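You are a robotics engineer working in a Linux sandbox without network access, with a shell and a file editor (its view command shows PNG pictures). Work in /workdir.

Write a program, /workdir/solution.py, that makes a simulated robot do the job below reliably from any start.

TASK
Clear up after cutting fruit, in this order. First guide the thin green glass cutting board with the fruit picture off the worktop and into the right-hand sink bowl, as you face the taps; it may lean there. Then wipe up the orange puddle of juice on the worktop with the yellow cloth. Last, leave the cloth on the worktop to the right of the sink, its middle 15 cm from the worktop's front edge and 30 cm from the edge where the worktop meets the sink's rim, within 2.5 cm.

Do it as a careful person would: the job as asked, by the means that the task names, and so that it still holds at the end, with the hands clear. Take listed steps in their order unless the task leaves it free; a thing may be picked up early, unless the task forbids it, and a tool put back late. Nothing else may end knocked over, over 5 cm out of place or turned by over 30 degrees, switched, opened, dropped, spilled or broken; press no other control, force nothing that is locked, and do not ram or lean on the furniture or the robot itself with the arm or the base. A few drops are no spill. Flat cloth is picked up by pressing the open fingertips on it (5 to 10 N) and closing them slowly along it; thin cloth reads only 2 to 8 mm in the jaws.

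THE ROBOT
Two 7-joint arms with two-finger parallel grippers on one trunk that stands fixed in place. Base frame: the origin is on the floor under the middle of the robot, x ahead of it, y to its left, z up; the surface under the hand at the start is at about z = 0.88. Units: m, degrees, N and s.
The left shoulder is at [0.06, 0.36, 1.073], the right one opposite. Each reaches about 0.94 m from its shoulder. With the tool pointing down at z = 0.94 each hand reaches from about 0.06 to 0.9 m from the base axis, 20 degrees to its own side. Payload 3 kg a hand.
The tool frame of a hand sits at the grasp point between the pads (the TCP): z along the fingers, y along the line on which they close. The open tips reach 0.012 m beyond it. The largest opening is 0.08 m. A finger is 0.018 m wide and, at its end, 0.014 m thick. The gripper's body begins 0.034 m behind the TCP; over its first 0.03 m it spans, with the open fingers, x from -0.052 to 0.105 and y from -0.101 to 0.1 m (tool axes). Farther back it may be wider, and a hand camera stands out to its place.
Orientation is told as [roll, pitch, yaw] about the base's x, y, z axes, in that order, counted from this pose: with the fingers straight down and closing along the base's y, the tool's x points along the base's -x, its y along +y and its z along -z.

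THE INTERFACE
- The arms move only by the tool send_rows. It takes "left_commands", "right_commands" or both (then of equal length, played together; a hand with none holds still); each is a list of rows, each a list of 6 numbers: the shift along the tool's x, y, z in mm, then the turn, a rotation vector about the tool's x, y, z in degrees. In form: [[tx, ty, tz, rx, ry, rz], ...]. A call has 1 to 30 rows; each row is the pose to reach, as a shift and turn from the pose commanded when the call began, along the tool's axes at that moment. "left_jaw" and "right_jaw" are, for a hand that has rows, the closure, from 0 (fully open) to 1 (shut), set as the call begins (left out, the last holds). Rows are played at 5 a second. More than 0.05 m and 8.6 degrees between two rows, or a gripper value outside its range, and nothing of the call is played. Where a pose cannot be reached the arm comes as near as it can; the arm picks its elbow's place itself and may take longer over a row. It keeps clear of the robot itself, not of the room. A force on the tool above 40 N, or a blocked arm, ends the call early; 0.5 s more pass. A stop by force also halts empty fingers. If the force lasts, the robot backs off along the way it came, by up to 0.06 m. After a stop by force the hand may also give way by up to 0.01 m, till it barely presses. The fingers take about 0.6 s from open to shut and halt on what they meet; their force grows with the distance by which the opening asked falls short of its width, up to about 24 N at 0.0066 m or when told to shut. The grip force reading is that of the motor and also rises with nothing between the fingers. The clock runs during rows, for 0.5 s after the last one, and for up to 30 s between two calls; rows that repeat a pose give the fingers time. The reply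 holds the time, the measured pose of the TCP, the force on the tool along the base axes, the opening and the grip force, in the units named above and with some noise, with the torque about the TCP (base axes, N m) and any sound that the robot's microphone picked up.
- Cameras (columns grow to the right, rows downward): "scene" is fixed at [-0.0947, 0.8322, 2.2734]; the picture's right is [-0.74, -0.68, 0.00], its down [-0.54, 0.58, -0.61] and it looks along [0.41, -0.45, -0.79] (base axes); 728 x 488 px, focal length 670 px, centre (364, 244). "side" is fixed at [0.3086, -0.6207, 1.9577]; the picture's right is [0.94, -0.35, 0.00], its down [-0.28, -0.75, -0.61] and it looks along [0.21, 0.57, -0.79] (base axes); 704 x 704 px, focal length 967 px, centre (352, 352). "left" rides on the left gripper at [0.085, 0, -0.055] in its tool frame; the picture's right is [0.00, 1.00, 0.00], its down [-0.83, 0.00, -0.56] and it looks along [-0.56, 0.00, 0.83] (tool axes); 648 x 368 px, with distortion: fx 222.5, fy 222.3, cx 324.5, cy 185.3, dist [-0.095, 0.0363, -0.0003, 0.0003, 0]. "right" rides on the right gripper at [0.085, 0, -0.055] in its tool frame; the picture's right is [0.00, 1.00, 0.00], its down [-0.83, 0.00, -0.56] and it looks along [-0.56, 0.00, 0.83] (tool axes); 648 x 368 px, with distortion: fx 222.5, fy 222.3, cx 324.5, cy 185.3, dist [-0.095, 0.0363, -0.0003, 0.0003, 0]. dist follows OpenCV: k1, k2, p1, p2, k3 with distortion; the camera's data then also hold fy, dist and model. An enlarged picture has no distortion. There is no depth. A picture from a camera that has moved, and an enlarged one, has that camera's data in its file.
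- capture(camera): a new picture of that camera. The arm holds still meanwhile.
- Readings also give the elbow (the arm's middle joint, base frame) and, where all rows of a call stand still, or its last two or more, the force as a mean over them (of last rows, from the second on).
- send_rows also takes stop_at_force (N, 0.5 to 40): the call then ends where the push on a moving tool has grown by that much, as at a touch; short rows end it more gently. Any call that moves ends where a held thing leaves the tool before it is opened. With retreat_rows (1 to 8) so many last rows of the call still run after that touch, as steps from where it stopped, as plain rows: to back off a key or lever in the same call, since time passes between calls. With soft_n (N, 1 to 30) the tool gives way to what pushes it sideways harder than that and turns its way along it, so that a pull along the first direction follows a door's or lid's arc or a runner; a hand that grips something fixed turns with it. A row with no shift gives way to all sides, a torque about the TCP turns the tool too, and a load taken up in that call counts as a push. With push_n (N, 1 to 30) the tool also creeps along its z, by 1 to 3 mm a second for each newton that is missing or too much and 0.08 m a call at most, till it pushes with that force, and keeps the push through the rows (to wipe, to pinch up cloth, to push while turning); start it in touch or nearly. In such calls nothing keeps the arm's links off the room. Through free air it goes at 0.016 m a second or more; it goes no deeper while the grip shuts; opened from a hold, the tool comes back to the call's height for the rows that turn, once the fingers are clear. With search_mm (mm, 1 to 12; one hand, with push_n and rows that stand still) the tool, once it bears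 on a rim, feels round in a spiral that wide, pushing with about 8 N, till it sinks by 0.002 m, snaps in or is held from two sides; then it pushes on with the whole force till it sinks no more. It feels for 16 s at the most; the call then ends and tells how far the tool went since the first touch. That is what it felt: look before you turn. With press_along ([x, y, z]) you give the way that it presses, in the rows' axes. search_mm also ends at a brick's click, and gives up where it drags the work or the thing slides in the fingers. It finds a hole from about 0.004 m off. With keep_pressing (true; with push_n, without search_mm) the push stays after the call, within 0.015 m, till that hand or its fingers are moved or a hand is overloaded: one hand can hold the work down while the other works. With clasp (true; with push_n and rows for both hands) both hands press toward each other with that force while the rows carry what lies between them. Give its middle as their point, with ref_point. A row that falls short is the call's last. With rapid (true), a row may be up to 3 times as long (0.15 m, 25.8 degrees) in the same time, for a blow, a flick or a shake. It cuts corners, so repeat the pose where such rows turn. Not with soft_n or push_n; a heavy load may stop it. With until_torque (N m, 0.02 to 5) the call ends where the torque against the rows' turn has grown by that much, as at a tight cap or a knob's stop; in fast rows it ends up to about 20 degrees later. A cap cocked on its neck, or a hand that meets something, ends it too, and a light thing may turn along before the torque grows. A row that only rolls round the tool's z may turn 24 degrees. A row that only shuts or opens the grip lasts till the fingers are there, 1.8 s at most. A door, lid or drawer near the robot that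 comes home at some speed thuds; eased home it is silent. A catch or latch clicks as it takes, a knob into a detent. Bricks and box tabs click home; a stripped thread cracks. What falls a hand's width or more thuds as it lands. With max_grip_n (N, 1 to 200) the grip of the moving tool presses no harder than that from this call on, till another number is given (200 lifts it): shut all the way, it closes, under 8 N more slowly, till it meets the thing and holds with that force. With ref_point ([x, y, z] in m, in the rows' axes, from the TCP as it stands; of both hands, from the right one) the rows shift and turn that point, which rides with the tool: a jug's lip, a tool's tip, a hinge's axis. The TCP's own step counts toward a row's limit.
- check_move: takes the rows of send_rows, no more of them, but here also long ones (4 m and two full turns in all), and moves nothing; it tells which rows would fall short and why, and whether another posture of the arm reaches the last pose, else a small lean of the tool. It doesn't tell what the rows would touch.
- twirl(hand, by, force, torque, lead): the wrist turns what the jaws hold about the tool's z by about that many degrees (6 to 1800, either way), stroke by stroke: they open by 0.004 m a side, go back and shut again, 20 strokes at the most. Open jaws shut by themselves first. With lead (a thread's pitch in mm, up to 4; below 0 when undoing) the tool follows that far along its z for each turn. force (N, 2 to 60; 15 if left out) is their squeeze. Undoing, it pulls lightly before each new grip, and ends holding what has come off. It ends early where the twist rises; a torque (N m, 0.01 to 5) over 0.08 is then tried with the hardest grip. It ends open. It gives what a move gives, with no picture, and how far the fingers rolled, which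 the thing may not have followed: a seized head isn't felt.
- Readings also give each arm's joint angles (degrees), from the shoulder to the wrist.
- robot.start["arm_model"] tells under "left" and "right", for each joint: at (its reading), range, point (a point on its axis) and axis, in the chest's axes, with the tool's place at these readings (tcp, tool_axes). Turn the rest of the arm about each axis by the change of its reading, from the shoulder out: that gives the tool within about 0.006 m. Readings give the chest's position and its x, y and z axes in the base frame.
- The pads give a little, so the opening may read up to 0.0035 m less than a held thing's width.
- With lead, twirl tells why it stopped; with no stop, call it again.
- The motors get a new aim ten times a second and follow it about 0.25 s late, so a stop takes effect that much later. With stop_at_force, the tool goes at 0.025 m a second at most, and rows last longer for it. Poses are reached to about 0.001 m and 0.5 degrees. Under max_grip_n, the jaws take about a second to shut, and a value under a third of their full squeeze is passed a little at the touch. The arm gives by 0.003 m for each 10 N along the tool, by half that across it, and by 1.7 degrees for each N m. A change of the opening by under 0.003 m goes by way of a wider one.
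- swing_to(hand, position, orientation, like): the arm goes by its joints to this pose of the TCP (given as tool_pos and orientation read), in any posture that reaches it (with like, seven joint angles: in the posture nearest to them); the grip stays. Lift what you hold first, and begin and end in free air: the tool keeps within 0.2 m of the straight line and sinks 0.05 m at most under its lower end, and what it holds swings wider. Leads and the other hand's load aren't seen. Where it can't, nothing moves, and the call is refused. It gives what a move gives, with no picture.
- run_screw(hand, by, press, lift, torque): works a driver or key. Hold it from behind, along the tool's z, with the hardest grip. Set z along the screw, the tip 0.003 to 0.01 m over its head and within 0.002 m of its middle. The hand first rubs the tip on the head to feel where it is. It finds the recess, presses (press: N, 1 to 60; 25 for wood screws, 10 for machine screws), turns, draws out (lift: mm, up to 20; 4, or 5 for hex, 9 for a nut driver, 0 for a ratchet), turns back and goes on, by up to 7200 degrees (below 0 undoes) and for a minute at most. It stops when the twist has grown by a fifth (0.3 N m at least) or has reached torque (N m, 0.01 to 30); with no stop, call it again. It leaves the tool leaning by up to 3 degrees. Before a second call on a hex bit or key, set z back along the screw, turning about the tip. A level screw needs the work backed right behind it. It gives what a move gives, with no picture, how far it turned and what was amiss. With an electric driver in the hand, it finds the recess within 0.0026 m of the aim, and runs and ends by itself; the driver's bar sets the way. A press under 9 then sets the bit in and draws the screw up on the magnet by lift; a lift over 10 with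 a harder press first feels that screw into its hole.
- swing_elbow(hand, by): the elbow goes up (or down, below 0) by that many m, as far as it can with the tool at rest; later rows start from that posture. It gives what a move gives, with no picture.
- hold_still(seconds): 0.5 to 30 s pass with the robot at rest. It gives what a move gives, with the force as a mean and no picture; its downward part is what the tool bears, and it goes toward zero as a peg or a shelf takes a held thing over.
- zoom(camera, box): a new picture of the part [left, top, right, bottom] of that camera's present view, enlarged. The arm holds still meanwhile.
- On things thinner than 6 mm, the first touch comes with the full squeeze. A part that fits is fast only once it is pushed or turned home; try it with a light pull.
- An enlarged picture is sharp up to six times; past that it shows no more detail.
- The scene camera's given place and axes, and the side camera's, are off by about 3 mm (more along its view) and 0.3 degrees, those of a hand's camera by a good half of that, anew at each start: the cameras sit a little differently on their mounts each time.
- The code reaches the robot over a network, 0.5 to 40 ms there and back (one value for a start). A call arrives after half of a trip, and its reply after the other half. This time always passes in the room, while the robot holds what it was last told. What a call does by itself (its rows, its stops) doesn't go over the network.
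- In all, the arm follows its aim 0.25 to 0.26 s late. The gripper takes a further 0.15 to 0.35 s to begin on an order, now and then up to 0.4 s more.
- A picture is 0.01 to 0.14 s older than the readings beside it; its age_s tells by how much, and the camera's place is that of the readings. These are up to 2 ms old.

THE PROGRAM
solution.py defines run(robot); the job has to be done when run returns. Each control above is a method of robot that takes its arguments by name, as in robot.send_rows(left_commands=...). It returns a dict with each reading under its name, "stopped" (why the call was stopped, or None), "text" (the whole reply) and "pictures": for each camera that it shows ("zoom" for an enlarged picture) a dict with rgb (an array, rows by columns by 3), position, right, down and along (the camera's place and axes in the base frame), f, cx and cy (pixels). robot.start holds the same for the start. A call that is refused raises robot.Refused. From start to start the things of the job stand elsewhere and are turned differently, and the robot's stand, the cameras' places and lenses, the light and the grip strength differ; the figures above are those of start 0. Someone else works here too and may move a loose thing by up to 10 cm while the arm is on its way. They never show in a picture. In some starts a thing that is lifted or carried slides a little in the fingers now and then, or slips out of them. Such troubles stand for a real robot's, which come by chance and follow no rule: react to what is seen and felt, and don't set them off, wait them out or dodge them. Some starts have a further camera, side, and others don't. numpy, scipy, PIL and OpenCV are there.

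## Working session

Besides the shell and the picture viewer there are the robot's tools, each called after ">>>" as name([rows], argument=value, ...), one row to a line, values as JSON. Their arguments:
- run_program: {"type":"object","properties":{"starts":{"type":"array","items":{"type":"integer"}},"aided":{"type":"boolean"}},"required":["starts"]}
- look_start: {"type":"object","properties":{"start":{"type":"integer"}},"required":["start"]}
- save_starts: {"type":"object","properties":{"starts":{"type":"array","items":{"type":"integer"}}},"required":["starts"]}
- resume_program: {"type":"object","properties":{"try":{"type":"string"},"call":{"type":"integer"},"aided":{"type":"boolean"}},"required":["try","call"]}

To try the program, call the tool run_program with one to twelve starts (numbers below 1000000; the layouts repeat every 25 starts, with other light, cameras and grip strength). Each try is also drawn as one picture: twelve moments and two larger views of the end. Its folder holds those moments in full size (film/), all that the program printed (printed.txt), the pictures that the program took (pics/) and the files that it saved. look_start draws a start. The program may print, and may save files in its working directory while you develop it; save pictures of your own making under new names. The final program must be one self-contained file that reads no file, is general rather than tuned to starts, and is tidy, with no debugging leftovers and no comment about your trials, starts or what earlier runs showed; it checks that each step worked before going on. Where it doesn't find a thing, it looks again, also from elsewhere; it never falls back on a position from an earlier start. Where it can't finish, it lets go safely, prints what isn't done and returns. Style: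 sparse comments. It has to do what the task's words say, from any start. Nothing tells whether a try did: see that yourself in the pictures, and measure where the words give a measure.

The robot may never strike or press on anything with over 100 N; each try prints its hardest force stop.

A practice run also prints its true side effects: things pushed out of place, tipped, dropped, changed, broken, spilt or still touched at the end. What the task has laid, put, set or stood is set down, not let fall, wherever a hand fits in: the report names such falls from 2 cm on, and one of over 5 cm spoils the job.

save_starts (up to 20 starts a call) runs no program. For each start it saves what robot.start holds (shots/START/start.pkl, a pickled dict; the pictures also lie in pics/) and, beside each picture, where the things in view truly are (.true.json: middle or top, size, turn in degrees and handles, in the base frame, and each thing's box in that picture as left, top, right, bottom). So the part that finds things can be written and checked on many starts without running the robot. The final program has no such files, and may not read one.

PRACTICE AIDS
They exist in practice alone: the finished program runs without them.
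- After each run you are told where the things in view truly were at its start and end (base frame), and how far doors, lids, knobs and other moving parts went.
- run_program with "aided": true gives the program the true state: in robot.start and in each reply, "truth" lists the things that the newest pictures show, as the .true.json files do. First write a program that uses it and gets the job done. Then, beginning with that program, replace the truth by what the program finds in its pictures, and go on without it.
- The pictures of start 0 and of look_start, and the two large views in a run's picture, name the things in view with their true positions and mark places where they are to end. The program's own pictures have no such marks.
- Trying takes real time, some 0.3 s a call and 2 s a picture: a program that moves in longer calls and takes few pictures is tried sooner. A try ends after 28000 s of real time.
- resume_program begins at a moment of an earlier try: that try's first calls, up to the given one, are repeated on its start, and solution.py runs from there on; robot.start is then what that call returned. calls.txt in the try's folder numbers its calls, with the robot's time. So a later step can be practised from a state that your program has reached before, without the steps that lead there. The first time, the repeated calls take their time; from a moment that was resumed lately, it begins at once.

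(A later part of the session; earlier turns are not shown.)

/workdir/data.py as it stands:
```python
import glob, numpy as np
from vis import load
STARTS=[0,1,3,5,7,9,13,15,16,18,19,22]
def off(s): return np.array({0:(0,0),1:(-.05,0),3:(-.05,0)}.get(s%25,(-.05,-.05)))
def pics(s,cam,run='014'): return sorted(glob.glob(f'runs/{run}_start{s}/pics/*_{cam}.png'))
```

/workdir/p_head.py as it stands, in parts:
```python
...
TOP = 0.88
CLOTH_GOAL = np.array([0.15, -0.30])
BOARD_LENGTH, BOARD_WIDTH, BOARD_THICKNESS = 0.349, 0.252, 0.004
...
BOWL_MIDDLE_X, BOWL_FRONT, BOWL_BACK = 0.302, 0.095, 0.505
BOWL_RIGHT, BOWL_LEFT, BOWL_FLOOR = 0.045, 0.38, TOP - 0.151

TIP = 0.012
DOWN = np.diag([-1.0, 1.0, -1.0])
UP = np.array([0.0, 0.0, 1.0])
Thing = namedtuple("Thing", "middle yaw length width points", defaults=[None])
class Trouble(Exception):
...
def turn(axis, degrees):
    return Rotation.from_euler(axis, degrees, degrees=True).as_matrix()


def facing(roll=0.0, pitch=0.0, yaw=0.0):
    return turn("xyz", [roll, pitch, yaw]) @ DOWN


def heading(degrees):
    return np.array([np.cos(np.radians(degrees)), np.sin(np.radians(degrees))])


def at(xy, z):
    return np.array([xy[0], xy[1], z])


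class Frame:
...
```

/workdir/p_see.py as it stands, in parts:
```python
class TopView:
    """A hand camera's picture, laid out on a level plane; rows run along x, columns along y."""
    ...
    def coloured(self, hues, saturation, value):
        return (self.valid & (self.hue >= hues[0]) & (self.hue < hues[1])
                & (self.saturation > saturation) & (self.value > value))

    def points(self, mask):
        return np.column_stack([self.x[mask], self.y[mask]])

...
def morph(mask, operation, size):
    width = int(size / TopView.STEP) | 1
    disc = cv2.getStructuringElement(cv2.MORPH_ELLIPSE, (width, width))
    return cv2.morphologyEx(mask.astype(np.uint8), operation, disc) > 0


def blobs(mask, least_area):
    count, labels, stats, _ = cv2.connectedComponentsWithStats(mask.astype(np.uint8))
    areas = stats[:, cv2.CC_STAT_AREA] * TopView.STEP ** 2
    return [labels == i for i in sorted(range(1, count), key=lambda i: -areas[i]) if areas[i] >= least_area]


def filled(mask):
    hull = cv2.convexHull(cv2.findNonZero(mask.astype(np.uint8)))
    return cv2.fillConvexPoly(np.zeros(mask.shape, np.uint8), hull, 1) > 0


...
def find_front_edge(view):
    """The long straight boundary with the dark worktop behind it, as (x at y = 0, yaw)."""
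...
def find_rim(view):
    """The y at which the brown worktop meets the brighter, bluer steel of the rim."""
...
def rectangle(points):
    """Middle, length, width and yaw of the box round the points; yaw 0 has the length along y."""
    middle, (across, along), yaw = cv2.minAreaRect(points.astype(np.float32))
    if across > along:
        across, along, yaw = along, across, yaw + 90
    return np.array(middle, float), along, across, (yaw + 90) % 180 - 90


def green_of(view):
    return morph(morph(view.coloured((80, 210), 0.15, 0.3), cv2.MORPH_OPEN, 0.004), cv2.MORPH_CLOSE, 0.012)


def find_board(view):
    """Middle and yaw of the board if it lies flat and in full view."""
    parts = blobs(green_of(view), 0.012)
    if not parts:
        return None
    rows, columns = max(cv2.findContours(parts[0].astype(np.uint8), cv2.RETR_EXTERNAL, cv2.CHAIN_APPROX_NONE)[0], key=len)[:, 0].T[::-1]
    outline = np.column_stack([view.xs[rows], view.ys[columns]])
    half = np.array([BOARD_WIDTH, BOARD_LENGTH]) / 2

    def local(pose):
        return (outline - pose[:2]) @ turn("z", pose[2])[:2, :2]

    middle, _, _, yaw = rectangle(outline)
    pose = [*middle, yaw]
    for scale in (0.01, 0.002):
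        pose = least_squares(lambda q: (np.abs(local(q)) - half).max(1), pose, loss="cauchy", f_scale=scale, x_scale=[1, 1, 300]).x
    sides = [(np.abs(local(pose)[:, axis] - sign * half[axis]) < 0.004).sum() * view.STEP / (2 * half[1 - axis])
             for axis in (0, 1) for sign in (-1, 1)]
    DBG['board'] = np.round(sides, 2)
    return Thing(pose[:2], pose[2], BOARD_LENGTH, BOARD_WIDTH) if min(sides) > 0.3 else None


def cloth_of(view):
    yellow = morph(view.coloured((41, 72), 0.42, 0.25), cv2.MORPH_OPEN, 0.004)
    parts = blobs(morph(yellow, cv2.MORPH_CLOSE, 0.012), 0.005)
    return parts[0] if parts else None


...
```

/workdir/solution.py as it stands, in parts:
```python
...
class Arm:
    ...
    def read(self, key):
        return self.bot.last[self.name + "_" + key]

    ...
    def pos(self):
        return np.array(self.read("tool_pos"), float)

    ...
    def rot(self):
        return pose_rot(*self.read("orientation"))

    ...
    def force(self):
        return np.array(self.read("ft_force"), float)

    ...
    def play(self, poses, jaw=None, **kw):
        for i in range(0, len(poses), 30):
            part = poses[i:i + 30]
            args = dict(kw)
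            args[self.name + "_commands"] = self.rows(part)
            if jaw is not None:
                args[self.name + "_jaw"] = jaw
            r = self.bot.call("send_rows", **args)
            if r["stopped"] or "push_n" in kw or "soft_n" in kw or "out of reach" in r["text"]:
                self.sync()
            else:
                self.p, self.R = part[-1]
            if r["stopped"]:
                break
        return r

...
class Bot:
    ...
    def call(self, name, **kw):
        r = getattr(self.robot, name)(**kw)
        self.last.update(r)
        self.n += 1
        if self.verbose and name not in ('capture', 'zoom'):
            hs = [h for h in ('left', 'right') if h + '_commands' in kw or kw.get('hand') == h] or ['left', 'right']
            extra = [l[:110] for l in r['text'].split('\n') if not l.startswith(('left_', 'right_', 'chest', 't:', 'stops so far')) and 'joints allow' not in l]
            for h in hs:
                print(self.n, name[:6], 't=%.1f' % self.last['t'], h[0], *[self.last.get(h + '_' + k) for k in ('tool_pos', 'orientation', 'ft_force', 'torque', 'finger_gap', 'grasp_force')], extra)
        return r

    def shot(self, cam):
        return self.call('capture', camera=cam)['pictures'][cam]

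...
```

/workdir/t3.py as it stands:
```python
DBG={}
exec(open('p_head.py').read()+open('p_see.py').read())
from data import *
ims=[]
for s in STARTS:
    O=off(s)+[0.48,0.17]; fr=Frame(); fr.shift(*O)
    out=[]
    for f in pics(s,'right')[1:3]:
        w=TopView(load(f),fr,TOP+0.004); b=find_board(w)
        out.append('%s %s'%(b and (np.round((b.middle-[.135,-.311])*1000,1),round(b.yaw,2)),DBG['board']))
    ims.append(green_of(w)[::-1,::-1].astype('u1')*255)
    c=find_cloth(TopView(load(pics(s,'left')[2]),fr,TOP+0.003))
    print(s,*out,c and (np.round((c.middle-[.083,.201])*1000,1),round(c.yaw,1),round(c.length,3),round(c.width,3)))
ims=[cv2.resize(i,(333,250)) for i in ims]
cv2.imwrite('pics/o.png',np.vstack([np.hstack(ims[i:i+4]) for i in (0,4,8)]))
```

View /workdir/runs/009_start4/film.png

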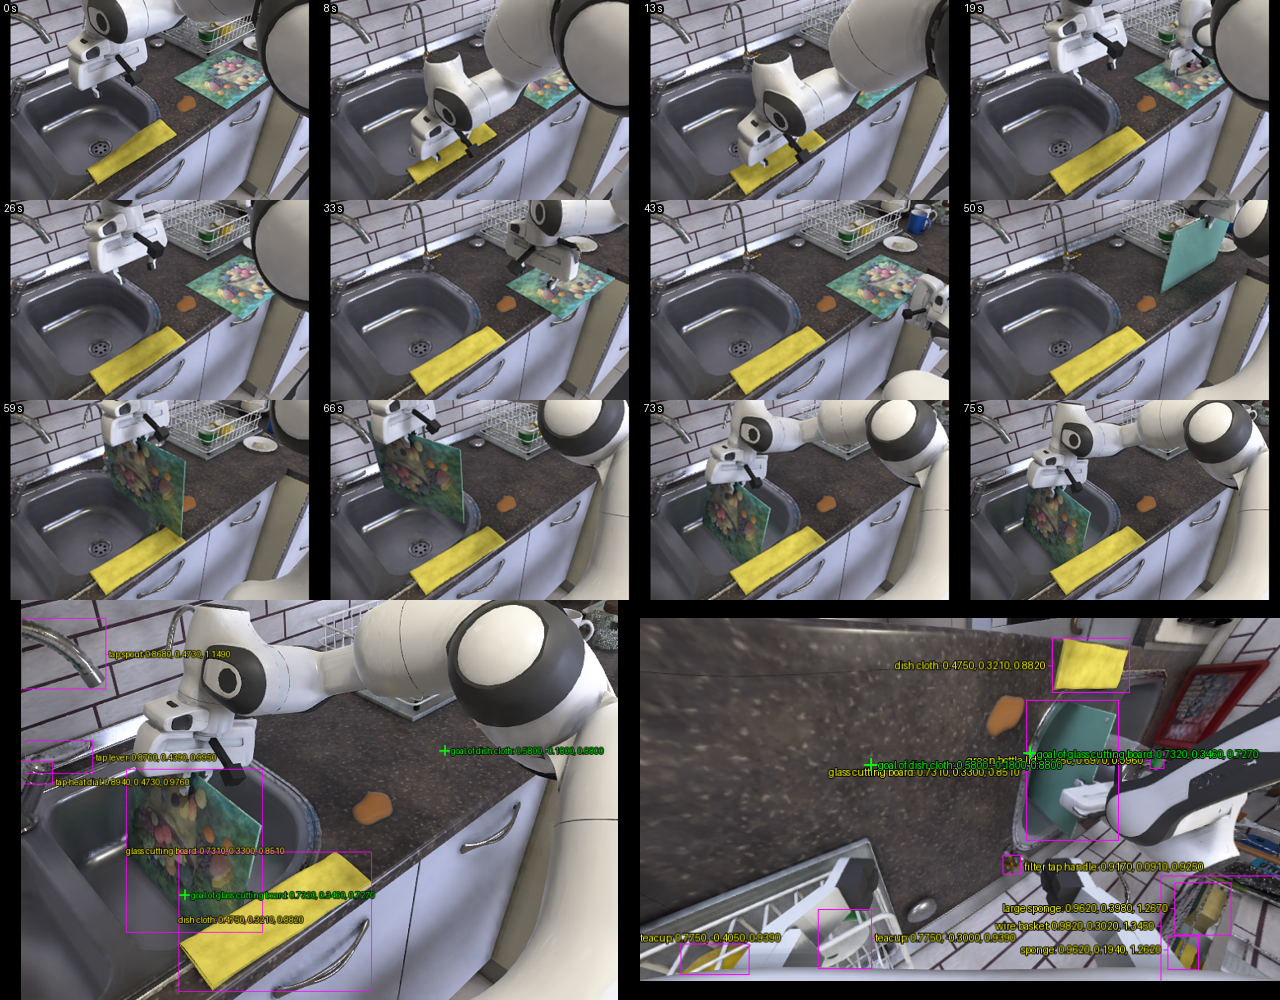

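```bash
cd /workdir; python3 - <<'E'
s=open('p_see.py').read()
i=s.index('def find_board'); j=s.index('def cloth_of')
s=s[:i]+'''def green_outline(view):
    parts = blobs(green_of(view), 0.008)
    if not parts:
        return np.zeros((0, 2))
    contours = cv2.findContours(parts[0].astype(np.uint8), cv2.RETR_EXTERNAL, cv2.CHAIN_APPROX_NONE)[0]
    columns, rows = max(contours, key=len)[:, 0].T
    return np.column_stack([view.xs[rows], view.ys[columns]])


def sides_seen(outline, board, tolerance):
    """The share of each side of the board that the outline follows: long sides in the first row."""
    local = (outline - board.middle) @ turn("z", board.yaw)[:2, :2]
    half = np.array([board.width, board.length]) / 2
    on_board = (np.abs(local) < half + tolerance).all(1)
    return np.array([[(on_board & (np.abs(local[:, axis] - sign * half[axis]) < tolerance)).sum()
                      * TopView.STEP / (2 * half[1 - axis]) for sign in (-1, 1)] for axis in (0, 1)])


def find_board(view):
    """The board, if it lies flat with a part of each side in view."""
    outline = green_outline(view)
    if not len(outline):
        return None
    half = np.array([BOARD_WIDTH, BOARD_LENGTH]) / 2

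    def misfit(fit):
        return (np.abs((outline - fit[:2]) @ turn("z", fit[2])[:2, :2]) - half * fit[3]).max(1)

    middle, _, _, yaw = rectangle(outline)
    fit = [*middle, yaw, 1.0]
    for scale in (0.01, 0.002):
        fit = least_squares(misfit, fit, loss="cauchy", f_scale=scale, x_scale=[1, 1, 300, 6]).x
    board = Thing(fit[:2], fit[2], BOARD_LENGTH * fit[3], BOARD_WIDTH * fit[3])
    DBG['board'] = np.round(sides_seen(outline, board, 0.004).ravel(), 2), round(fit[3], 3)
    return board if abs(fit[3] - 1) < 0.05 and sides_seen(outline, board, 0.004).min() > 0.3 else None


def board_unmoved(view, board):
    return sides_seen(green_outline(view), board, 0.011).max(1).min() > 0.3


'''+s[j:]
s+='''def over_bowl(x, y, margin=0.0):
    """Whether places lie over the bowl's opening, whose right-hand corners are round."""
    radius = 0.13
    dx = np.maximum(np.maximum(BOWL_FRONT + radius - x, x - BOWL_BACK + radius), 0.0)
    dy = np.maximum(BOWL_RIGHT + radius - y, 0.0)
    return (np.hypot(dx, dy) < radius + margin) & (y < BOWL_LEFT + margin)


def find_juice(view):
    """Places of the largest orange patch on the open worktop, or None."""
    orange = view.coloured((12, 41), 0.33, 0.22) & (view.x > 0.008) & (view.x < 0.42) & (view.y > -0.5)
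    orange &= ~over_bowl(view.x, view.y, 0.025) & (view.y < 0.15) & ~((view.x > 0.26) & (view.y < -0.3))
    for cover in [cloth_of(view)] + blobs(green_of(view), 0.008):
        if cover is not None:
            orange &= ~morph(filled(cover), cv2.MORPH_DILATE, 0.012)
    parts = blobs(morph(morph(orange, cv2.MORPH_OPEN, 0.004), cv2.MORPH_CLOSE, 0.03), 4e-5)
    return view.points(parts[0]) if parts else None


'''
open('p_see.py','w').write(s)
E
cat > p_act.py <<'E'
class Arm:
    def __init__(self, job, side):
        self.job, self.side = job, side

    def reading(self, name):
        return self.job.readings[f"{self.side}_{name}"]

    @property
    def position(self):
        return self.job.frame.axes.T @ (np.array(self.reading("tool_pos")) - self.job.frame.origin)

    @property
    def rotation(self):
        return self.job.frame.axes.T @ facing(*self.reading("orientation"))

    @property
    def force(self):
        return self.job.frame.axes.T @ np.array(self.reading("ft_force"))

    def line(self, position, rotation=None, step=0.03, degrees=6.0):
        start, start_rotation = self.position, self.rotation
        shift = np.asarray(position, float) - start
        twist = np.zeros(3) if rotation is None else Rotation.from_matrix(start_rotation.T @ rotation).as_rotvec()
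        count = int(np.ceil(max(np.linalg.norm(shift) / step, np.degrees(np.linalg.norm(twist)) / degrees, 1)))
        return [(start + shift * k / count, start_rotation @ Rotation.from_rotvec(twist * k / count).as_matrix())
                for k in range(1, count + 1)]

    def play(self, poses, jaw=None, **options):
        """Go through the poses; False if the move was stopped."""
        if jaw is not None:
            options[f"{self.side}_jaw"] = jaw
        for first in range(0, len(poses), 30):
            origin, axes = self.position, self.rotation
            options[f"{self.side}_commands"] = [
                np.r_[axes.T @ (p - origin) * 1000, Rotation.from_matrix(axes.T @ r).as_rotvec(degrees=True)].tolist()
                for p, r in poses[first:first + 30]]
            if self.job.call("send_rows", **options)["stopped"]:
                return False
        return True

    def follow(self, poses, jaw=None):
        if not self.play(poses, jaw):
            raise Trouble(f"the {self.side} arm was stopped on its way")
        if np.linalg.norm(self.position - poses[-1][0]) > 0.02:
            raise Trouble(f"the {self.side} arm fell short of its aim")

    def go(self, position, rotation=None, step=0.03, degrees=6.0, jaw=None):
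        self.follow(self.line(position, rotation, step, degrees), jaw)

    def feel(self, position, force, step=0.004):
        """Move till something is touched; False if nothing is."""
        return not self.play(self.line(position, step=step), stop_at_force=force)

    def stay(self, rows, jaw=None, **options):
        return self.play([(self.position, self.rotation)] * rows, jaw, **options)

    def rise(self, height):
        if self.position[2] < height - 0.01:
            self.go(at(self.position, height))

    def view(self, z=TOP):
        return TopView(self.job.call("capture", camera=self.side)["pictures"][self.side], self.job.frame, z)

    def look_at(self, spot, z=TOP):
        self.rise(TOP + 0.1)
        self.go([np.clip(spot[0] + 0.04, -0.02, 0.15), spot[1], TOP + 0.28], facing(pitch=18), jaw=0.0)
        return self.view(z)

    def press(self, spot, yaw, force):
        """Set the open fingertips down on the spot."""
        self.go(at(spot, TOP + 0.08), facing(yaw=yaw), jaw=0.0)
        self.go(at(spot, TOP + 0.04), facing(yaw=yaw))
        if not self.feel(at(spot, TOP - 0.005), 3.0):
            raise Trouble("the fingertips met nothing where the worktop should be")
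        self.stay(3, push_n=force)

    def slide(self, spot, yaw, force, step=0.01):
        rotation = facing(yaw=yaw)
        if not self.play(self.line(at(spot, self.position[2]), rotation, step, 2.0), push_n=force):
            raise Trouble(f"the {self.side} hand was stopped while sliding")


class Job:
    def __init__(self, robot):
        self.robot, self.readings, self.frame = robot, dict(robot.start), Frame()
        self.left, self.right = Arm(self, "left"), Arm(self, "right")
        self.board_spot = self.cloth_spot = self.juice = None

    def call(self, name, **arguments):
        try:
            reply = getattr(self.robot, name)(**arguments)
        except self.robot.Refused as refusal:
            raise Trouble(f"a move was refused: {refusal}") from None
        self.readings.update(reply)
        return reply

    def park(self, arm):
        arm.rise(TOP + 0.15)
        if arm is self.left:
            arm.go([0.09, 0.22, TOP + 0.28], facing(pitch=18))
        else:
            arm.go([0.03, -0.62, TOP + 0.26], facing(roll=25, pitch=10))

    def arm_for(self, spot):
        """The arm on that side, with the other one out of its way."""
        on_left = (self.frame.origin + self.frame.axes @ at(spot, TOP))[1] > 0.0
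        arm, other = (self.left, self.right) if on_left else (self.right, self.left)
        if abs(other.position[1] - spot[1]) < 0.36 or other.position[2] < TOP + 0.2:
            self.park(other)
        return arm

    def survey(self):
        """Measure the worktop's frame from its front edge and the sink's rim."""
        arm = self.left
        for hand in (self.right, self.left):
            hand.go([hand.position[0] - 0.03, hand.position[1], TOP + 0.28], facing(pitch=18), jaw=0.0)
        for back in (0.0, 0.08, 0.08, -0.24):
            if back:
                arm.go(arm.position - [back, 0.0, 0.0])
            edge = find_front_edge(arm.view())
            if edge:
                break
        else:
            raise Trouble("the worktop's front edge was not found")
        self.frame.shift(edge[0], 0.0, edge[1])
        self.right.go([0.12, min(self.right.position[1], arm.position[1] - 0.48), TOP + 0.28], facing(pitch=18))
        start = arm.position[1]
        spots = [start + side for side in (-0.12, -0.22, 0.0, 0.1, -0.3)]
        for _ in range(8):
            if not spots:
                break
            y = spots.pop(0)
            picture_view = arm.look_at([0.10, y])
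            edge = find_front_edge(picture_view)
            rim = find_rim(picture_view)
            if edge is None or rim is None:
                continue
            if abs(y - rim - 0.04) > 0.05 or abs(edge[0]) > 0.03 or abs(edge[1]) > 3:
                spots.insert(0, rim + 0.04)
                continue
            self.frame.shift(edge[0], 0.0, edge[1])
            rim = find_rim(arm.view())
            if rim is not None:
                self.frame.shift(0.0, rim)
                return
        raise Trouble("the sink's rim was not found")

    def search(self, finder, mask_of, spots, z):
        """Look from one spot after another, and again from right above what shows in part."""
        spots = [np.asarray(spot, float) for spot in spots]
        for _ in range(len(spots) + 2):
            if not spots:
                break
            spot = spots.pop(0)
            view = self.arm_for(spot).look_at(spot, z)
            thing, mask = finder(view), mask_of(view)
            if thing is not None and abs(thing.middle[1] - spot[1]) < 0.15:
                return thing
            if mask is not None:
                seen = view.points(mask).mean(0)
                if np.linalg.norm(seen - spot) > 0.02 and -0.5 < seen[1] < 0.5:
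                    spots.insert(0, seen)
        return None

    def locate_board(self):
        def mask_of(view):
            parts = blobs(green_of(view) & ~over_bowl(view.x, view.y, 0.03), 0.008)
            return filled(parts[0]) if parts else None

        spots = [self.board_spot, (0.1, -0.3), (0.05, -0.2), (0.05, -0.42), (0.1, -0.1)]
        board = self.search(find_board, mask_of, spots, TOP + BOARD_THICKNESS)
        if board is not None:
            self.board_spot = board.middle
        return board

    def locate_cloth(self):
        spots = [self.cloth_spot, (0.08, 0.2), (0.1, -0.05), (0.1, -0.3), (0.05, 0.35)]
        cloth = self.search(find_cloth, cloth_of, spots, TOP + 0.003)
        if cloth is None:
            raise Trouble("the cloth was not found")
        self.cloth_spot = cloth.middle
        return cloth

    def pull_board(self, board):
        """Draw the board towards the overhang at which its near side can be gripped."""
        arm, shift = self.right, BOARD_WIDTH / 2 - OVERHANG - board.middle[0]
        spot = board.middle + [0.03, 0.0]
        self.left.look_at([0.08, board.middle[1] + 0.37])
        arm.press(spot, 0.0, 10.0)
        height = arm.position[2] - TIP
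        if board_unmoved(self.left.view(TOP + BOARD_THICKNESS), board):
            arm.slide(spot + [shift, 0.0], 0.0, 10.0, step=0.008)
            self.board_spot = board.middle + [shift, 0.0]
        arm.rise(TOP + 0.1)
        return height

    def grip_board(self, board):
        """Take the overhanging side between the left fingers; False if it has gone elsewhere."""
        arm, inward = self.left, heading(board.yaw)
        side = board.middle - inward * BOARD_WIDTH / 2
        self.park(self.right)
        arm.go([-0.02, -0.02, TOP + 0.22], facing(yaw=-90))
        arm.go(at(side - inward * 0.04, TOP + 0.12), edge_grip(board.yaw, 0), jaw=0.4)
        arm.go(at(side - inward * 0.04, TOP + 0.002), edge_grip(board.yaw, 0))
        arm.go(at(side - inward * 0.025, TOP + 0.002), edge_grip(board.yaw, 0), step=0.01)
        if board_unmoved(self.right.view(TOP + BOARD_THICKNESS), board):
            arm.feel(at(side + inward * GRIP_DEPTH, TOP + 0.002), 5.0, step=0.005)
            arm.stay(6, jaw=1.0)
            if self.holds_board() and (arm.position[:2] - side) @ inward > GRIP_DEPTH - 0.012:
                return True
            arm.stay(5, jaw=0.4)
        arm.go(at(side - inward * 0.05, TOP + 0.002), step=0.01)
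        arm.go(at(side - inward * 0.05, TOP + 0.14))
        arm.go([-0.02, -0.02, TOP + 0.22], facing(yaw=-90), jaw=0.0)
        self.park(arm)
        return False

    def holds_board(self):
        return 0.002 < self.left.reading("finger_gap") < 0.009

    def stand_board_up(self, board):
        """Tip the board up about its far side, till it hangs just over the worktop."""
        arm, inward = self.left, heading(board.yaw)
        foot = arm.position[:2] + inward * HANG
        arm.follow([(at(foot - inward * HANG * np.cos(np.radians(a)), TOP + 0.002 + (HANG + 0.002) * np.sin(np.radians(a))),
                     edge_grip(board.yaw, a)) for a in range(3, 76, 3)])
        arm.go(at(arm.position + [0.005, 0.02, 0.0], CARRY), edge_grip(board.yaw, 90), step=0.005, degrees=2.0)

    def carry_board(self):
        """Pass between the rack and the two taps, and go down into the bowl."""
        for x, y, z, yaw in ((0.17, -0.15, CARRY, -70), (0.19, 0.08, CARRY, 0), (0.20, 0.137, CARRY, 15),
                             (BOWL_MIDDLE_X - 0.004, 0.165, CARRY, 15), (BOWL_MIDDLE_X, 0.17, TOP + 0.15, 15),
                             (BOWL_MIDDLE_X, 0.175, TOP + 0.12, 0)):
            if not self.holds_board():
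                raise Trouble("the board slipped out of the fingers")
            self.left.go([x, y, z], facing(yaw=yaw), step=0.015, degrees=3.0)

    def lean_board(self):
        """Set the board's foot against the bowl's left wall and ease its top down to the right."""
        arm = self.left

        def slant(angle):
            return np.array([0.0, -np.sin(np.radians(angle)), np.cos(np.radians(angle))])

        arm.go([BOWL_MIDDLE_X, 0.175, BOWL_FLOOR + 0.025 + HANG * slant(20)[2]], facing(roll=20), step=0.005, degrees=2.0)
        if not arm.feel(at(arm.position, BOWL_FLOOR + (HANG - 0.015) * slant(20)[2]), 3.0, step=0.003):
            raise Trouble("the board did not meet the bowl's floor")
        hang = (arm.position[2] - BOWL_FLOOR) / slant(20)[2]
        if hang > BOARD_WIDTH + 0.01:
            raise Trouble("the board caught on the bowl's side")
        foot = arm.position - hang * slant(20)
        arm.follow([(foot + [0.0, (a - 20) * 0.003, 0.0] + hang * slant(a), facing(roll=a)) for a in range(22, 33, 2)])
        for _ in range(5):
            before = arm.position
            arm.feel(before + [0.0, np.clip(FOOT_Y + 0.008 - (before - hang * slant(31))[1], 0.0, 0.02), 0.0], 6.0)
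            if (arm.position - before)[1] < 0.003:
                break
        foot = arm.position - hang * slant(31)
        for angle, roll, gap, depth in ((32, 32, 0.02, 0.024), (35, 30, 0.05, 0.023), (39, 24, 0.08, 0.020),
                                        (44, 17, 0.08, 0.016), (48, 10, 0.08, 0.013), (52, 4, 0.08, 0.011),
                                        (56, 0, 0.08, 0.008), (59, 0, 0.08, 0.0)):
            rotation = facing(roll=roll)
            position = foot + BOARD_WIDTH * slant(angle) + rotation @ [0.0, gap / 2 - 0.002, depth]
            position[2] = max(position[2], TOP - 0.018)
            arm.go(position, rotation, step=0.003, degrees=1.2, jaw=1 - gap / 0.08)
        arm.go(arm.position + 0.09 * UP, step=0.01)
        arm.go([0.18, 0.15, TOP + 0.2], facing(pitch=10))

    def board_in_bowl(self):
        view = self.left.look_at([0.2, 0.18], TOP - 0.05)
        green = green_of(view) & (view.value > 0.35)
        inside = (green & over_bowl(view.x, view.y, 0.02)).sum() * view.STEP ** 2
        outside = (green & ~over_bowl(view.x, view.y, 0.05) & (view.y > -0.2) & (view.x < 0.5)).sum() * view.STEP ** 2
        DBG['inbowl'] = inside, outside
        return inside > 0.006 and outside < 0.003

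    def put_board_in_sink(self):
        for _ in range(8):
            board = self.locate_board()
            if board is None:
                break
            if abs(board.middle[0] - BOARD_WIDTH / 2 + OVERHANG) > 0.009:
                self.pull_board(board)
            elif self.clear_bowl() and self.grip_board(board):
                self.stand_board_up(board)
                self.carry_board()
                self.lean_board()
                break
        if not self.board_in_bowl():
            raise Trouble("the board is not seen in the bowl")

    def hold_cloth(self, cloth, spot):
        """Press on the cloth; the arm that does, or None if the cloth has gone elsewhere."""
        arm = self.arm_for(spot)
        arm.rise(TOP + 0.08)
        arm.press(spot, cloth.yaw, 7.0)
        view = arm.view(TOP + 0.003)
        between_tips = view.valid & (np.hypot(view.x - spot[0], view.y - spot[1]) < 0.02)
        DBG['held'] = view.coloured((25, 75), 0.3, 0.12)[between_tips].mean()
        if view.coloured((25, 75), 0.3, 0.12)[between_tips].mean() > 0.6:
            return arm
        arm.rise(TOP + 0.1)
        return None

    def move_cloth(self, cloth, target):
        """Slide the cloth's middle to the target; lengthwise it is drawn by its end, so that it stays flat."""
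        along = heading(cloth.yaw + 90)
        lengthwise = (target - cloth.middle) @ along
        reach = np.sign(lengthwise) * max(cloth.length / 2 - 0.068, 0.0) if abs(lengthwise) > 0.02 else 0.0
        arm = self.hold_cloth(cloth, cloth.middle + reach * along)
        if arm:
            arm.slide(target + [0.0, reach], 0.0, 7.0)
            arm.rise(TOP + 0.1)
            self.cloth_spot = target

    def clear_bowl(self):
        """Draw the cloth off the bowl's opening, where it would catch the board."""
        for _ in range(3):
            cloth = self.locate_cloth()
            if over_bowl(*cloth.points.T, -0.005).mean() < 0.005:
                break
            self.move_cloth(cloth, np.array([STRIP_X, cloth.middle[1]]))
        return True

    def locate_juice(self):
        for spot in ((0.11, -0.06), (0.11, -0.28)):
            juice = find_juice(self.arm_for(spot).look_at(spot))
            if juice is not None:
                return juice
        return None

    def wipe(self, juice):
        """Bring the cloth alongside the juice and rub it to and fro across."""
        near, far, lane = juice[:, 0].min(), juice[:, 0].max(), juice[:, 1].mean()
        alongside = np.array([max(STRIP_X, near - 0.045), min(lane, -0.10)])
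        for _ in range(6):
            cloth = self.locate_cloth()
            if abs(cloth.middle[1] - alongside[1]) > 0.03:
                self.move_cloth(cloth, alongside)
                continue
            offset = np.clip(lane - cloth.middle[1], -0.05, 0.05)
            arm = self.hold_cloth(cloth, cloth.middle + offset * heading(cloth.yaw + 90))
            if arm:
                for x in (far + 0.02, max(near - 0.02, STRIP_X), far + 0.02, CLOTH_GOAL[0]):
                    arm.slide([min(x, 0.3), cloth.middle[1] + offset], 0.0, 8.0)
                arm.rise(TOP + 0.1)
                self.cloth_spot = np.array([CLOTH_GOAL[0], cloth.middle[1]])
                return
        raise Trouble("the cloth could not be brought to the juice")

    def lay_cloth_down(self):
        for _ in range(6):
            cloth = self.locate_cloth()
            if np.linalg.norm(cloth.middle - CLOTH_GOAL) < 0.009:
                return
            self.move_cloth(cloth, CLOTH_GOAL)
        if np.linalg.norm(self.locate_cloth().middle - CLOTH_GOAL) > 0.02:
            raise Trouble("the cloth would not settle at its place")

    def wipe_up(self):
        juice = self.locate_juice()
        for _ in range(4):
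            if juice is not None:
                self.wipe(juice)
            self.lay_cloth_down()
            juice = self.locate_juice()
            if juice is None:
                return
        raise Trouble("some juice is left")


def edge_grip(yaw, tilt):
    """The left tool's axes on the board's near side, with the board tipped up by tilt."""
    return turn("z", yaw) @ turn("y", tilt - 90) @ facing(yaw=-90)


def run(robot):
    job = Job(robot)
    try:
        job.survey()
        job.board_spot = np.array([0.11, job.right.position[1]])
        job.cloth_spot = np.array([0.08, 0.2])
        job.put_board_in_sink()
        job.wipe_up()
        print("Done.")
    except Trouble as trouble:
        print("Not finished:", trouble)
E
python3 - <<'E'
s=open('/workdir/p_head.py').read()
s=s.replace('TIP = 0.012\n','''OVERHANG, GRIP_DEPTH = 0.058, 0.028
HANG = BOARD_WIDTH - GRIP_DEPTH
CARRY = TOP + HANG + 0.022
FOOT_Y = 0.314
STRIP_X = 0.045

TIP = 0.012
''')
open('/workdir/p_head.py','w').write(s)
E
cat > dbg.py <<'E'


import sys as _sys
_call = Job.call
_N = [0]
def _traced(self, name, **kw):
    r = _call(self, name, **kw)
    _N[0] += 1
    f, who = _sys._getframe(1), []
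    while f and f.f_code.co_name != 'run':
        if f.f_code.co_name not in ('play', 'follow', 'view', '<listcomp>'):
            who.append(f.f_code.co_name)
        f = f.f_back
    who = '<'.join(who[:3])
    if DBG:
        print('      ', {k: (np.round(v, 4).tolist() if not isinstance(v, tuple) or np.isscalar(v[0]) else v) for k, v in DBG.items()}); DBG.clear()
    if name == 'capture':
        print(_N[0], 'pic', kw['camera'], who)
    else:
        a = self.left if 'left_commands' in kw or kw.get('hand') == 'left' else self.right
        e = [l[:130] for l in r['text'].split('\n') if not l.startswith(('left_', 'right_', 'chest', 't:', 'stops so far')) and 'joints allow' not in l and 'as much as was asked' not in l]
        print(_N[0], '%.0f' % r['t'], a.side[0], who, np.round(a.position, 4).tolist(), np.round(Rotation.from_matrix(a.rotation @ DOWN).as_euler('xyz', degrees=True), 1).tolist(),
              np.round(a.force, 1).tolist(), a.reading('torque'), a.reading('finger_gap'), a.reading('grasp_force'), 'STOP' if r['stopped'] else '', *e)
    return r
Job.call = _traced
def _show(name):
    g = globals()[name]
    def h(*a, **k):
        r = g(*a, **k)
        t = r
        if isinstance(r, Thing): t = (np.round(r.middle, 4).tolist(), round(float(r.yaw), 1), round(r.length, 3), round(r.width, 3))
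        elif isinstance(r, np.ndarray) and r.ndim == 2: t = (len(r), np.round(r.min(0), 3).tolist(), np.round(r.max(0), 3).tolist())
        elif isinstance(r, tuple): t = np.round(r, 4).tolist()
        print('    ', name, t, dict(DBG) or ''); DBG.clear()
        return r
    globals()[name] = h
for _n in ('find_front_edge', 'find_rim', 'find_board', 'find_cloth', 'find_juice', 'board_unmoved'):
    _show(_n)
_survey = Job.survey
def _sv(self):
    _survey(self); print('FRAME', np.round(self.frame.origin, 4), round(np.degrees(np.arctan2(self.frame.axes[1, 0], self.frame.axes[0, 0])), 2))
Job.survey = _sv
E
cat > build.sh <<'E'
#!/bin/bash
# build.sh [dbg [extra.py]]
cd /workdir
if [ "$1" = dbg ]; then (cat p_head.py; echo 'DBG = {}'; cat p_see.py p_act.py dbg.py $2) > solution.py
else cat p_head.py p_see.py p_act.py | grep -v 'DBG\[' > solution.py; fi
python3 -m py_compile solution.py
E
chmod +x build.sh; ./build.sh dbg; python3 t3.py
```

```text
0 (array([-5.2, -1.3]), np.float64(-0.05)) (array([1.  , 0.67, 0.69, 0.69]), np.float64(0.989)) (array([-3.2, -1. ]), np.float64(0.16)) (array([1.  , 1.01, 1.01, 1.01]), np.float64(0.988)) (array([-1.1, -1.7]), -1.7, 0.282, 0.086)
1 (array([-6.1, -0.3]), np.float64(-0.16)) (array([1.  , 0.6 , 0.9 , 1.01]), np.float64(0.984)) (array([-4.5, -1.6]), np.float64(-0.04)) (array([1.  , 1.01, 1.01, 1.01]), np.float64(0.989)) (array([ 0.9, -3. ]), -1.5, 0.281, 0.086)
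3 (array([ 0.7, -2.2]), np.float64(-0.08)) (array([1.01, 0.57, 0.88, 0.88]), np.float64(0.996)) (array([ 1.5, -2.8]), np.float64(0.04)) (array([1.  , 0.84, 1.01, 1.01]), np.float64(0.998)) (array([ 0.6, -6.4]), -1.5, 0.277, 0.083)
5 (array([-4. , -2.2]), np.float64(-0.12)) (array([1.01, 0.65, 0.91, 0.91]), np.float64(0.991)) (array([-2.9, -1.4]), np.float64(-0.05)) (array([1.  , 1.02, 1.01, 1.01]), np.float64(0.992)) (array([-0.2, -1.9]), -1.5, 0.283, 0.086)
7 (array([-0.4, -3.1]), np.float64(-0.34)) (array([1.  , 0.55, 0.89, 0.88]), np.float64(0.998)) (array([ 0.8, -3.7]), np.float64(-0.27)) (array([1.  , 0.8 , 1.01, 1.  ]), np.float64(0.999)) (array([  1.1, -10.8]), -1.5, 0.276, 0.084)
9 (array([-0.1,  3.3]), np.float64(-0.04)) (array([0.99, 0.58, 0.89, 0.99]), np.float64(0.981)) (array([0.6, 0.9]), np.float64(0.02)) (array([1.  , 1.  , 1.01, 1.  ]), np.float64(0.981)) (array([ 0.6, -6.4]), -1.4, 0.279, 0.086)
13 (array([-3.4,  0.3]), np.float64(-0.01)) (array([1.01, 0.39, 0.89, 0.9 ]), np.float64(0.991)) (array([-1.5,  1.3]), np.float64(0.1)) (array([1.01, 0.81, 1.02, 1.  ]), np.float64(0.993)) (array([-1.3, -6. ]), -1.4, 0.279, 0.083)
15 (array([ 0.6, -0.5]), np.float64(0.03)) (array([1.  , 0.56, 0.87, 0.87]), np.float64(1.002)) (array([ 1.1, -0.3]), np.float64(0.01)) (array([1.  , 1.01, 1.01, 1.  ]), np.float64(1.002)) (array([ 1.4, -4.2]), -1.6, 0.279, 0.085)
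16 (array([-0.8,  0.5]), np.float64(-0.11)) (array([1.  , 0.6 , 0.87, 0.88]), np.float64(0.996)) (array([ 0.5, -0.2]), np.float64(-0.02)) (array([1.  , 0.79, 1.  , 1.  ]), np.float64(0.999)) (array([ 1.6, -2.3]), -1.5, 0.28, 0.086)
18 (array([1.6, 0.1]), np.float64(-0.07)) (array([1.  , 0.65, 0.87, 0.88]), np.float64(0.992)) (array([ 1.8, -0.5]), np.float64(0.07)) (array([0.99, 1.01, 1.01, 1.  ]), np.float64(0.991)) (array([ 0.9, -4.8]), 0.0, 0.282, 0.085)
19 (array([-5.1, -1.3]), np.float64(0.15)) (array([1.  , 0.43, 0.88, 0.89]), np.float64(0.994)) (array([-4. , -1.1]), np.float64(0.07)) (array([1.  , 0.79, 1.01, 1.  ]), np.float64(0.997)) (array([-0.3, -4.5]), -1.5, 0.279, 0.084)
22 (array([2.4, 0.2]), np.float64(-0.2)) (array([1.  , 0.65, 0.87, 0.87]), np.float64(0.988)) (array([2.9, 0.5]), np.float64(0.0)) (array([1.  , 1.  , 1.  , 1.01]), np.float64(0.986)) (array([ 0.1, -4.6]), -1.4, 0.283, 0.086)
```

>>> run_program(starts=[4])

```text
start 4: the program crashed; ended at 3 s after 3 calls; force stops 0; side effects: none; picture: runs/015_start4/film.png
truly, at the start (base frame, m): glass cutting board middle [0.565, -0.191, 0.882], turned -90.0 degrees; right sink bowl top [0.732, 0.346, 0.727], turned -90.0 degrees; dish cloth middle [0.513, 0.321, 0.882]; sink side worktop top [0.6, -0.17, 0.88], turned -90.0 degrees; teacup middle [0.775, -0.3, 0.939], turned -20.0 degrees; tap lever middle [0.876, 0.439, 0.995], turned to -0.0 degrees (shut 0.0, open 25.0); tap spout middle [0.868, 0.473, 1.149], turned to 0.0 degrees (shut 0.0, open -100.0); teacup middle [0.775, -0.405, 0.939], turned 25.0 degrees; tap heat dial middle [0.894, 0.473, 0.976], turned to 0.0 degrees (shut -40.0, open 40.0); steel wool pad middle [0.937, -0.153, 0.893]; filter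 tap handle middle [0.917, 0.091, 0.925], turned to 0.0 degrees (shut 0.0, open 90.0); green bottle lid middle [0.745, 0.697, 0.996], turned -90.0 degrees; dish rack middle [0.858, -0.43, 0.946], turned -90.0 degrees; tea bag middle [0.608, -0.485, 0.891]; saucer middle [0.608, -0.485, 0.89], turned -90.0 degrees
truly, at the end (base frame, m): glass cutting board middle [0.565, -0.191, 0.882], turned -90.0 degrees; right sink bowl top [0.732, 0.346, 0.727], turned -90.0 degrees; dish cloth middle [0.513, 0.321, 0.882]; sink side worktop top [0.6, -0.17, 0.88], turned -90.0 degrees; teacup middle [0.775, -0.3, 0.939], turned -20.0 degrees; tap spout middle [0.868, 0.473, 1.149], turned to 0.0 degrees (shut 0.0, open -100.0); tap lever middle [0.876, 0.439, 0.995], turned to -0.0 degrees (shut 0.0, open 25.0); teacup middle [0.775, -0.405, 0.939], turned 25.0 degrees; steel wool pad middle [0.937, -0.153, 0.893]; tap heat dial middle [0.894, 0.473, 0.976], turned to 0.0 degrees (shut -40.0, open 40.0); filter tap handle middle [0.917, 0.091, 0.925], turned to 0.0 degrees (shut 0.0, open 90.0)
truly, parts that move: tap lever turns from 0 (shut) to 25 (open) degrees: -0 at the start, -0 to -0 on the way, -0 at the end; tap spout turns from 0 (shut) to -100 (open) degrees: 0 at the start, 0 to 0 on the way, 0 at the end; tap heat dial turns from -40 (shut) to 40 (open) degrees: 0 at the start, 0 to 0 on the way, 0 at the end; filter tap handle turns from 0 (shut) to 90 (open) degrees: 0 at the start, 0 to 0 on the way, 0 at the end
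1 2 r go<survey<_sv [0.6072, -0.1181, 1.1598] [0.0, 17.9, 0.1] [-0.6, 0.1, 0.2] [0.03, 0.02, -0.02] 0.0802 0.0 
2 3 l go<survey<_sv [0.5401, 0.3194, 1.1602] [0.1, 17.9, -0.0] [0.5, -0.2, -0.8] [-0.01, -0.01, 0.01] 0.0798 0.1 
3 pic left survey<_sv
Traceback (most recent call last):
  File "solution.py", line 652, in run
    job.survey()
    ~~~~~~~~~~^^
  File "solution.py", line 700, in _sv
    _survey(self); print('FRAME', np.round(self.frame.origin, 4), round(np.degrees(np.arctan2(self.frame.axes[1, 0], self.frame.axes[0, 0])), 2))
    ~~~~~~~^^^^^^
  File "solution.py", line 392, in survey
    edge = find_front_edge(arm.view())
                           ~~~~~~~~^^
  File "solution.py", line 334, in view
    return TopView(self.job.call("capture", camera=self.side)["pictures"][self.side], self.job.frame, z)
  File "solution.py", line 79, in __init__
    k1, k2, p1, p2, k3 = picture.get("dist") or (0.0,) * 5
                         ^^^^^^^^^^^^^^^^^^^^^^^^^^^^^^^^^
ValueError: The truth value of an array with more than one element is ambiguous. Use a.any() or a.all()
```

```bash
cd /workdir; python3 - <<'E'
s=open('p_see.py').read()
s=s.replace('''picture.get("dist") or (0.0,) * 5''','''np.zeros(5) if picture.get("dist") is None else picture["dist"]''')
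open('p_see.py','w').write(s)
s=open('p_act.py').read()
s=s.replace('''        for hand in (self.right, self.left):
            hand.go([hand.position[0] - 0.03, hand.position[1], TOP + 0.28], facing(pitch=18), jaw=0.0)
''','''        arm.go(at(arm.position - [0.03, 0.0, 0.0], TOP + 0.27), facing(pitch=18), jaw=0.0)
''')
open('p_act.py','w').write(s)
E
./build.sh dbg
```

```text
(no output)
```

>>> run_program(starts=[4])

```text
start 4: the program ran to its end; ended at 178 s after 105 calls; force stops 0; side effects: none; picture: runs/016_start4/film.png
truly, at the start (base frame, m): glass cutting board middle [0.565, -0.191, 0.882], turned -90.0 degrees; right sink bowl top [0.732, 0.346, 0.727], turned -90.0 degrees; dish cloth middle [0.513, 0.321, 0.882]; sink side worktop top [0.6, -0.17, 0.88], turned -90.0 degrees; teacup middle [0.775, -0.3, 0.939], turned -20.0 degrees; tap lever middle [0.876, 0.439, 0.995], turned to -0.0 degrees (shut 0.0, open 25.0); tap spout middle [0.868, 0.473, 1.149], turned to 0.0 degrees (shut 0.0, open -100.0); teacup middle [0.775, -0.405, 0.939], turned 25.0 degrees; tap heat dial middle [0.894, 0.473, 0.976], turned to 0.0 degrees (shut -40.0, open 40.0); steel wool pad middle [0.937, -0.153, 0.893]; filter tap handle middle [0.917, 0.091, 0.925], turned to 0.0 degrees (shut 0.0, open 90.0); green bottle lid middle [0.745, 0.697, 0.996], turned -90.0 degrees; dish rack middle [0.858, -0.43, 0.946], turned -90.0 degrees; tea bag middle [0.608, -0.485, 0.891]; saucer middle [0.608, -0.485, 0.89], turned -90.0 degrees
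truly, at the end (base frame, m): glass cutting board middle [0.725, 0.337, 0.807], turned -3.0 degrees; right sink bowl top [0.732, 0.346, 0.727], turned -90.0 degrees; dish cloth middle [0.575, -0.179, 0.882]; sink side worktop top [0.6, -0.17, 0.88], turned -90.0 degrees; teacup middle [0.775, -0.3, 0.939], turned -20.0 degrees; tap spout middle [0.868, 0.473, 1.149], turned to 0.0 degrees (shut 0.0, open -100.0); teacup middle [0.775, -0.405, 0.939], turned 25.0 degrees; tap lever middle [0.876, 0.439, 0.995], turned to -0.0 degrees (shut 0.0, open 25.0); tea bag middle [0.608, -0.485, 0.891]; saucer middle [0.608, -0.485, 0.89], turned -90.0 degrees; tap heat dial middle [0.894, 0.473, 0.976], turned to 0.0 degrees (shut -40.0, open 40.0); steel wool pad middle [0.937, -0.153, 0.893]
truly, parts that move: tap lever turns from 0 (shut) to 25 (open) degrees: -0 at the start, -0 to -0 on the way, -0 at the end; tap spout turns from 0 (shut) to -100 (open) degrees: 0 at the start, 0 to 0 on the way, 0 at the end; tap heat dial turns from -40 (shut) to 40 (open) degrees: 0 at the start, 0 to 0 on the way, 0 at the end; filter tap handle turns from 0 (shut) to 90 (open) degrees: 0 at the start, 0 to 0 on the way, 0 at the end; pan cupboard door turns from 0 (shut) to 95 (open) degrees: 0 at the start, 0 to 0 on the way, 0 at the end; right burner knob turns from 0 (shut) to 180 (open) degrees: 0 at the start, 0 to 0 on the way, 0 at the end; oven temperature dial turns from 0 (shut) to 260 (open) degrees: -0 at the start, -0 to -0 on the way, -0 at the end; sink cupboard door turns from 0 (shut) to 100 (open) degrees: 0 at the start, 0 to 0 on the way, 0 at the end
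0.08, 0.03, 0.01] 0.0798 0.1 
84 138 l slide<wipe<wipe_up [0.0719, -0.063, 0.8944] [0.0, -0.1, -0.0] [4.7, 0.4, 8.0] [0.03, -0.02, -0.01] 0.0799 0.0 
85 141 l slide<wipe<wipe_up [0.172, -0.0635, 0.8942] [0.0, 0.2, -0.1] [-3.8, 0.1, 9.6] [-0.03, 0.04, -0.05] 0.0798 0.1 
86 142 l slide<wipe<wipe_up [0.1536, -0.063, 0.8941] [-0.0, -0.1, -0.1] [3.4, -0.8, 8.2] [0.04, -0.04, -0.01] 0.0799 0.2 
87 143 l go<rise<wipe [0.1523, -0.0634, 0.9759] [-0.0, 0.1, 0.4] [0.1, 0.1, -0.6] [-0.03, 0.03, -0.02] 0.0799 0.0 
88 145 l go<look_at<search [0.1497, -0.0969, 1.163] [-0.0, 18.0, 0.1] [0.3, 0.5, -0.9] [0.02, 0.01, 0.0] 0.0799 0.0 
89 pic left look_at<search<locate_cloth
     find_cloth ([0.1429, -0.0872], -3.9, 0.267, 0.107) 
90 148 l go<park<arm_for [0.092, 0.2234, 1.1614] [-0.1, 18.0, -0.0] [-0.0, 0.4, 0.3] [0.03, 0.01, 0.0] 0.0799 0.1 
91 153 r go<press<hold_cloth [0.1376, -0.1545, 0.958] [0.0, 0.1, -3.8] [-0.1, -0.0, 0.0] [-0.01, 0.03, 0.03] 0.0802 0.0 
92 154 r go<press<hold_cloth [0.1384, -0.1527, 0.9214] [0.0, 0.0, -3.7] [-0.4, 0.5, -0.3] [-0.01, 0.01, 0.03] 0.0802 0.1 
93 156 r feel<press<hold_cloth [0.1391, -0.1516, 0.8953] [-0.1, 0.1, -3.8] [0.3, 0.9, 1.5] [-0.07, 0.04, -0.02] 0.0802 0.2 STOP
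94 158 r stay<press<hold_cloth [0.1392, -0.1516, 0.8948] [-0.1, 0.0, -3.8] [-0.7, -1.5, 5.7] [-0.07, 0.04, -0.02] 0.0802 0.0 
95 pic right hold_cloth<move_cloth<lay_cloth_down
       {'held': 1.0}
96 163 r slide<move_cloth<lay_cloth_down [0.1507, -0.3646, 0.8948] [-0.1, -0.4, -0.4] [-0.0, 3.3, 7.4] [-0.1, 0.04, 0.01] 0.0796 0.0 
97 164 r go<rise<move_cloth [0.1507, -0.3657, 0.9768] [0.0, -0.3, -0.0] [-0.4, 0.4, 0.2] [0.01, 0.03, 0.01] 0.0802 0.0 
98 166 r go<look_at<search [0.148, -0.2975, 1.1586] [-0.0, 17.8, -0.0] [-0.1, -0.3, -1.2] [0.02, 0.03, 0.01] 0.0802 0.0 
99 pic right look_at<search<locate_cloth
     find_cloth ([0.1498, -0.2985], 1.2, 0.272, 0.105) 
100 169 r go<park<arm_for [0.0301, -0.6218, 1.1409] [25.4, 10.3, 0.1] [0.4, 1.0, 1.1] [-0.02, 0.03, 0.01] 0.0802 0.1 
101 172 l go<look_at<locate_juice [0.1526, -0.0594, 1.1622] [0.3, 18.1, 0.2] [-0.6, 0.4, 0.4] [-0.08, 0.0, 0.01] 0.0799 0.0 
102 pic left look_at<locate_juice<wipe_up
     find_juice None 
103 175 l go<park<arm_for [0.0895, 0.2168, 1.1549] [-0.6, 17.9, -0.3] [0.1, 0.1, -0.3] [-0.01, 0.02, 0.02] 0.0799 0.1 
104 178 r go<look_at<locate_juice [0.1521, -0.2806, 1.1615] [-0.3, 18.0, -0.0] [0.3, 0.0, 0.5] [0.02, -0.02, 0.02] 0.0802 0.1 
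105 pic right look_at<locate_juice<wipe_up
     find_juice None 
Done.
```

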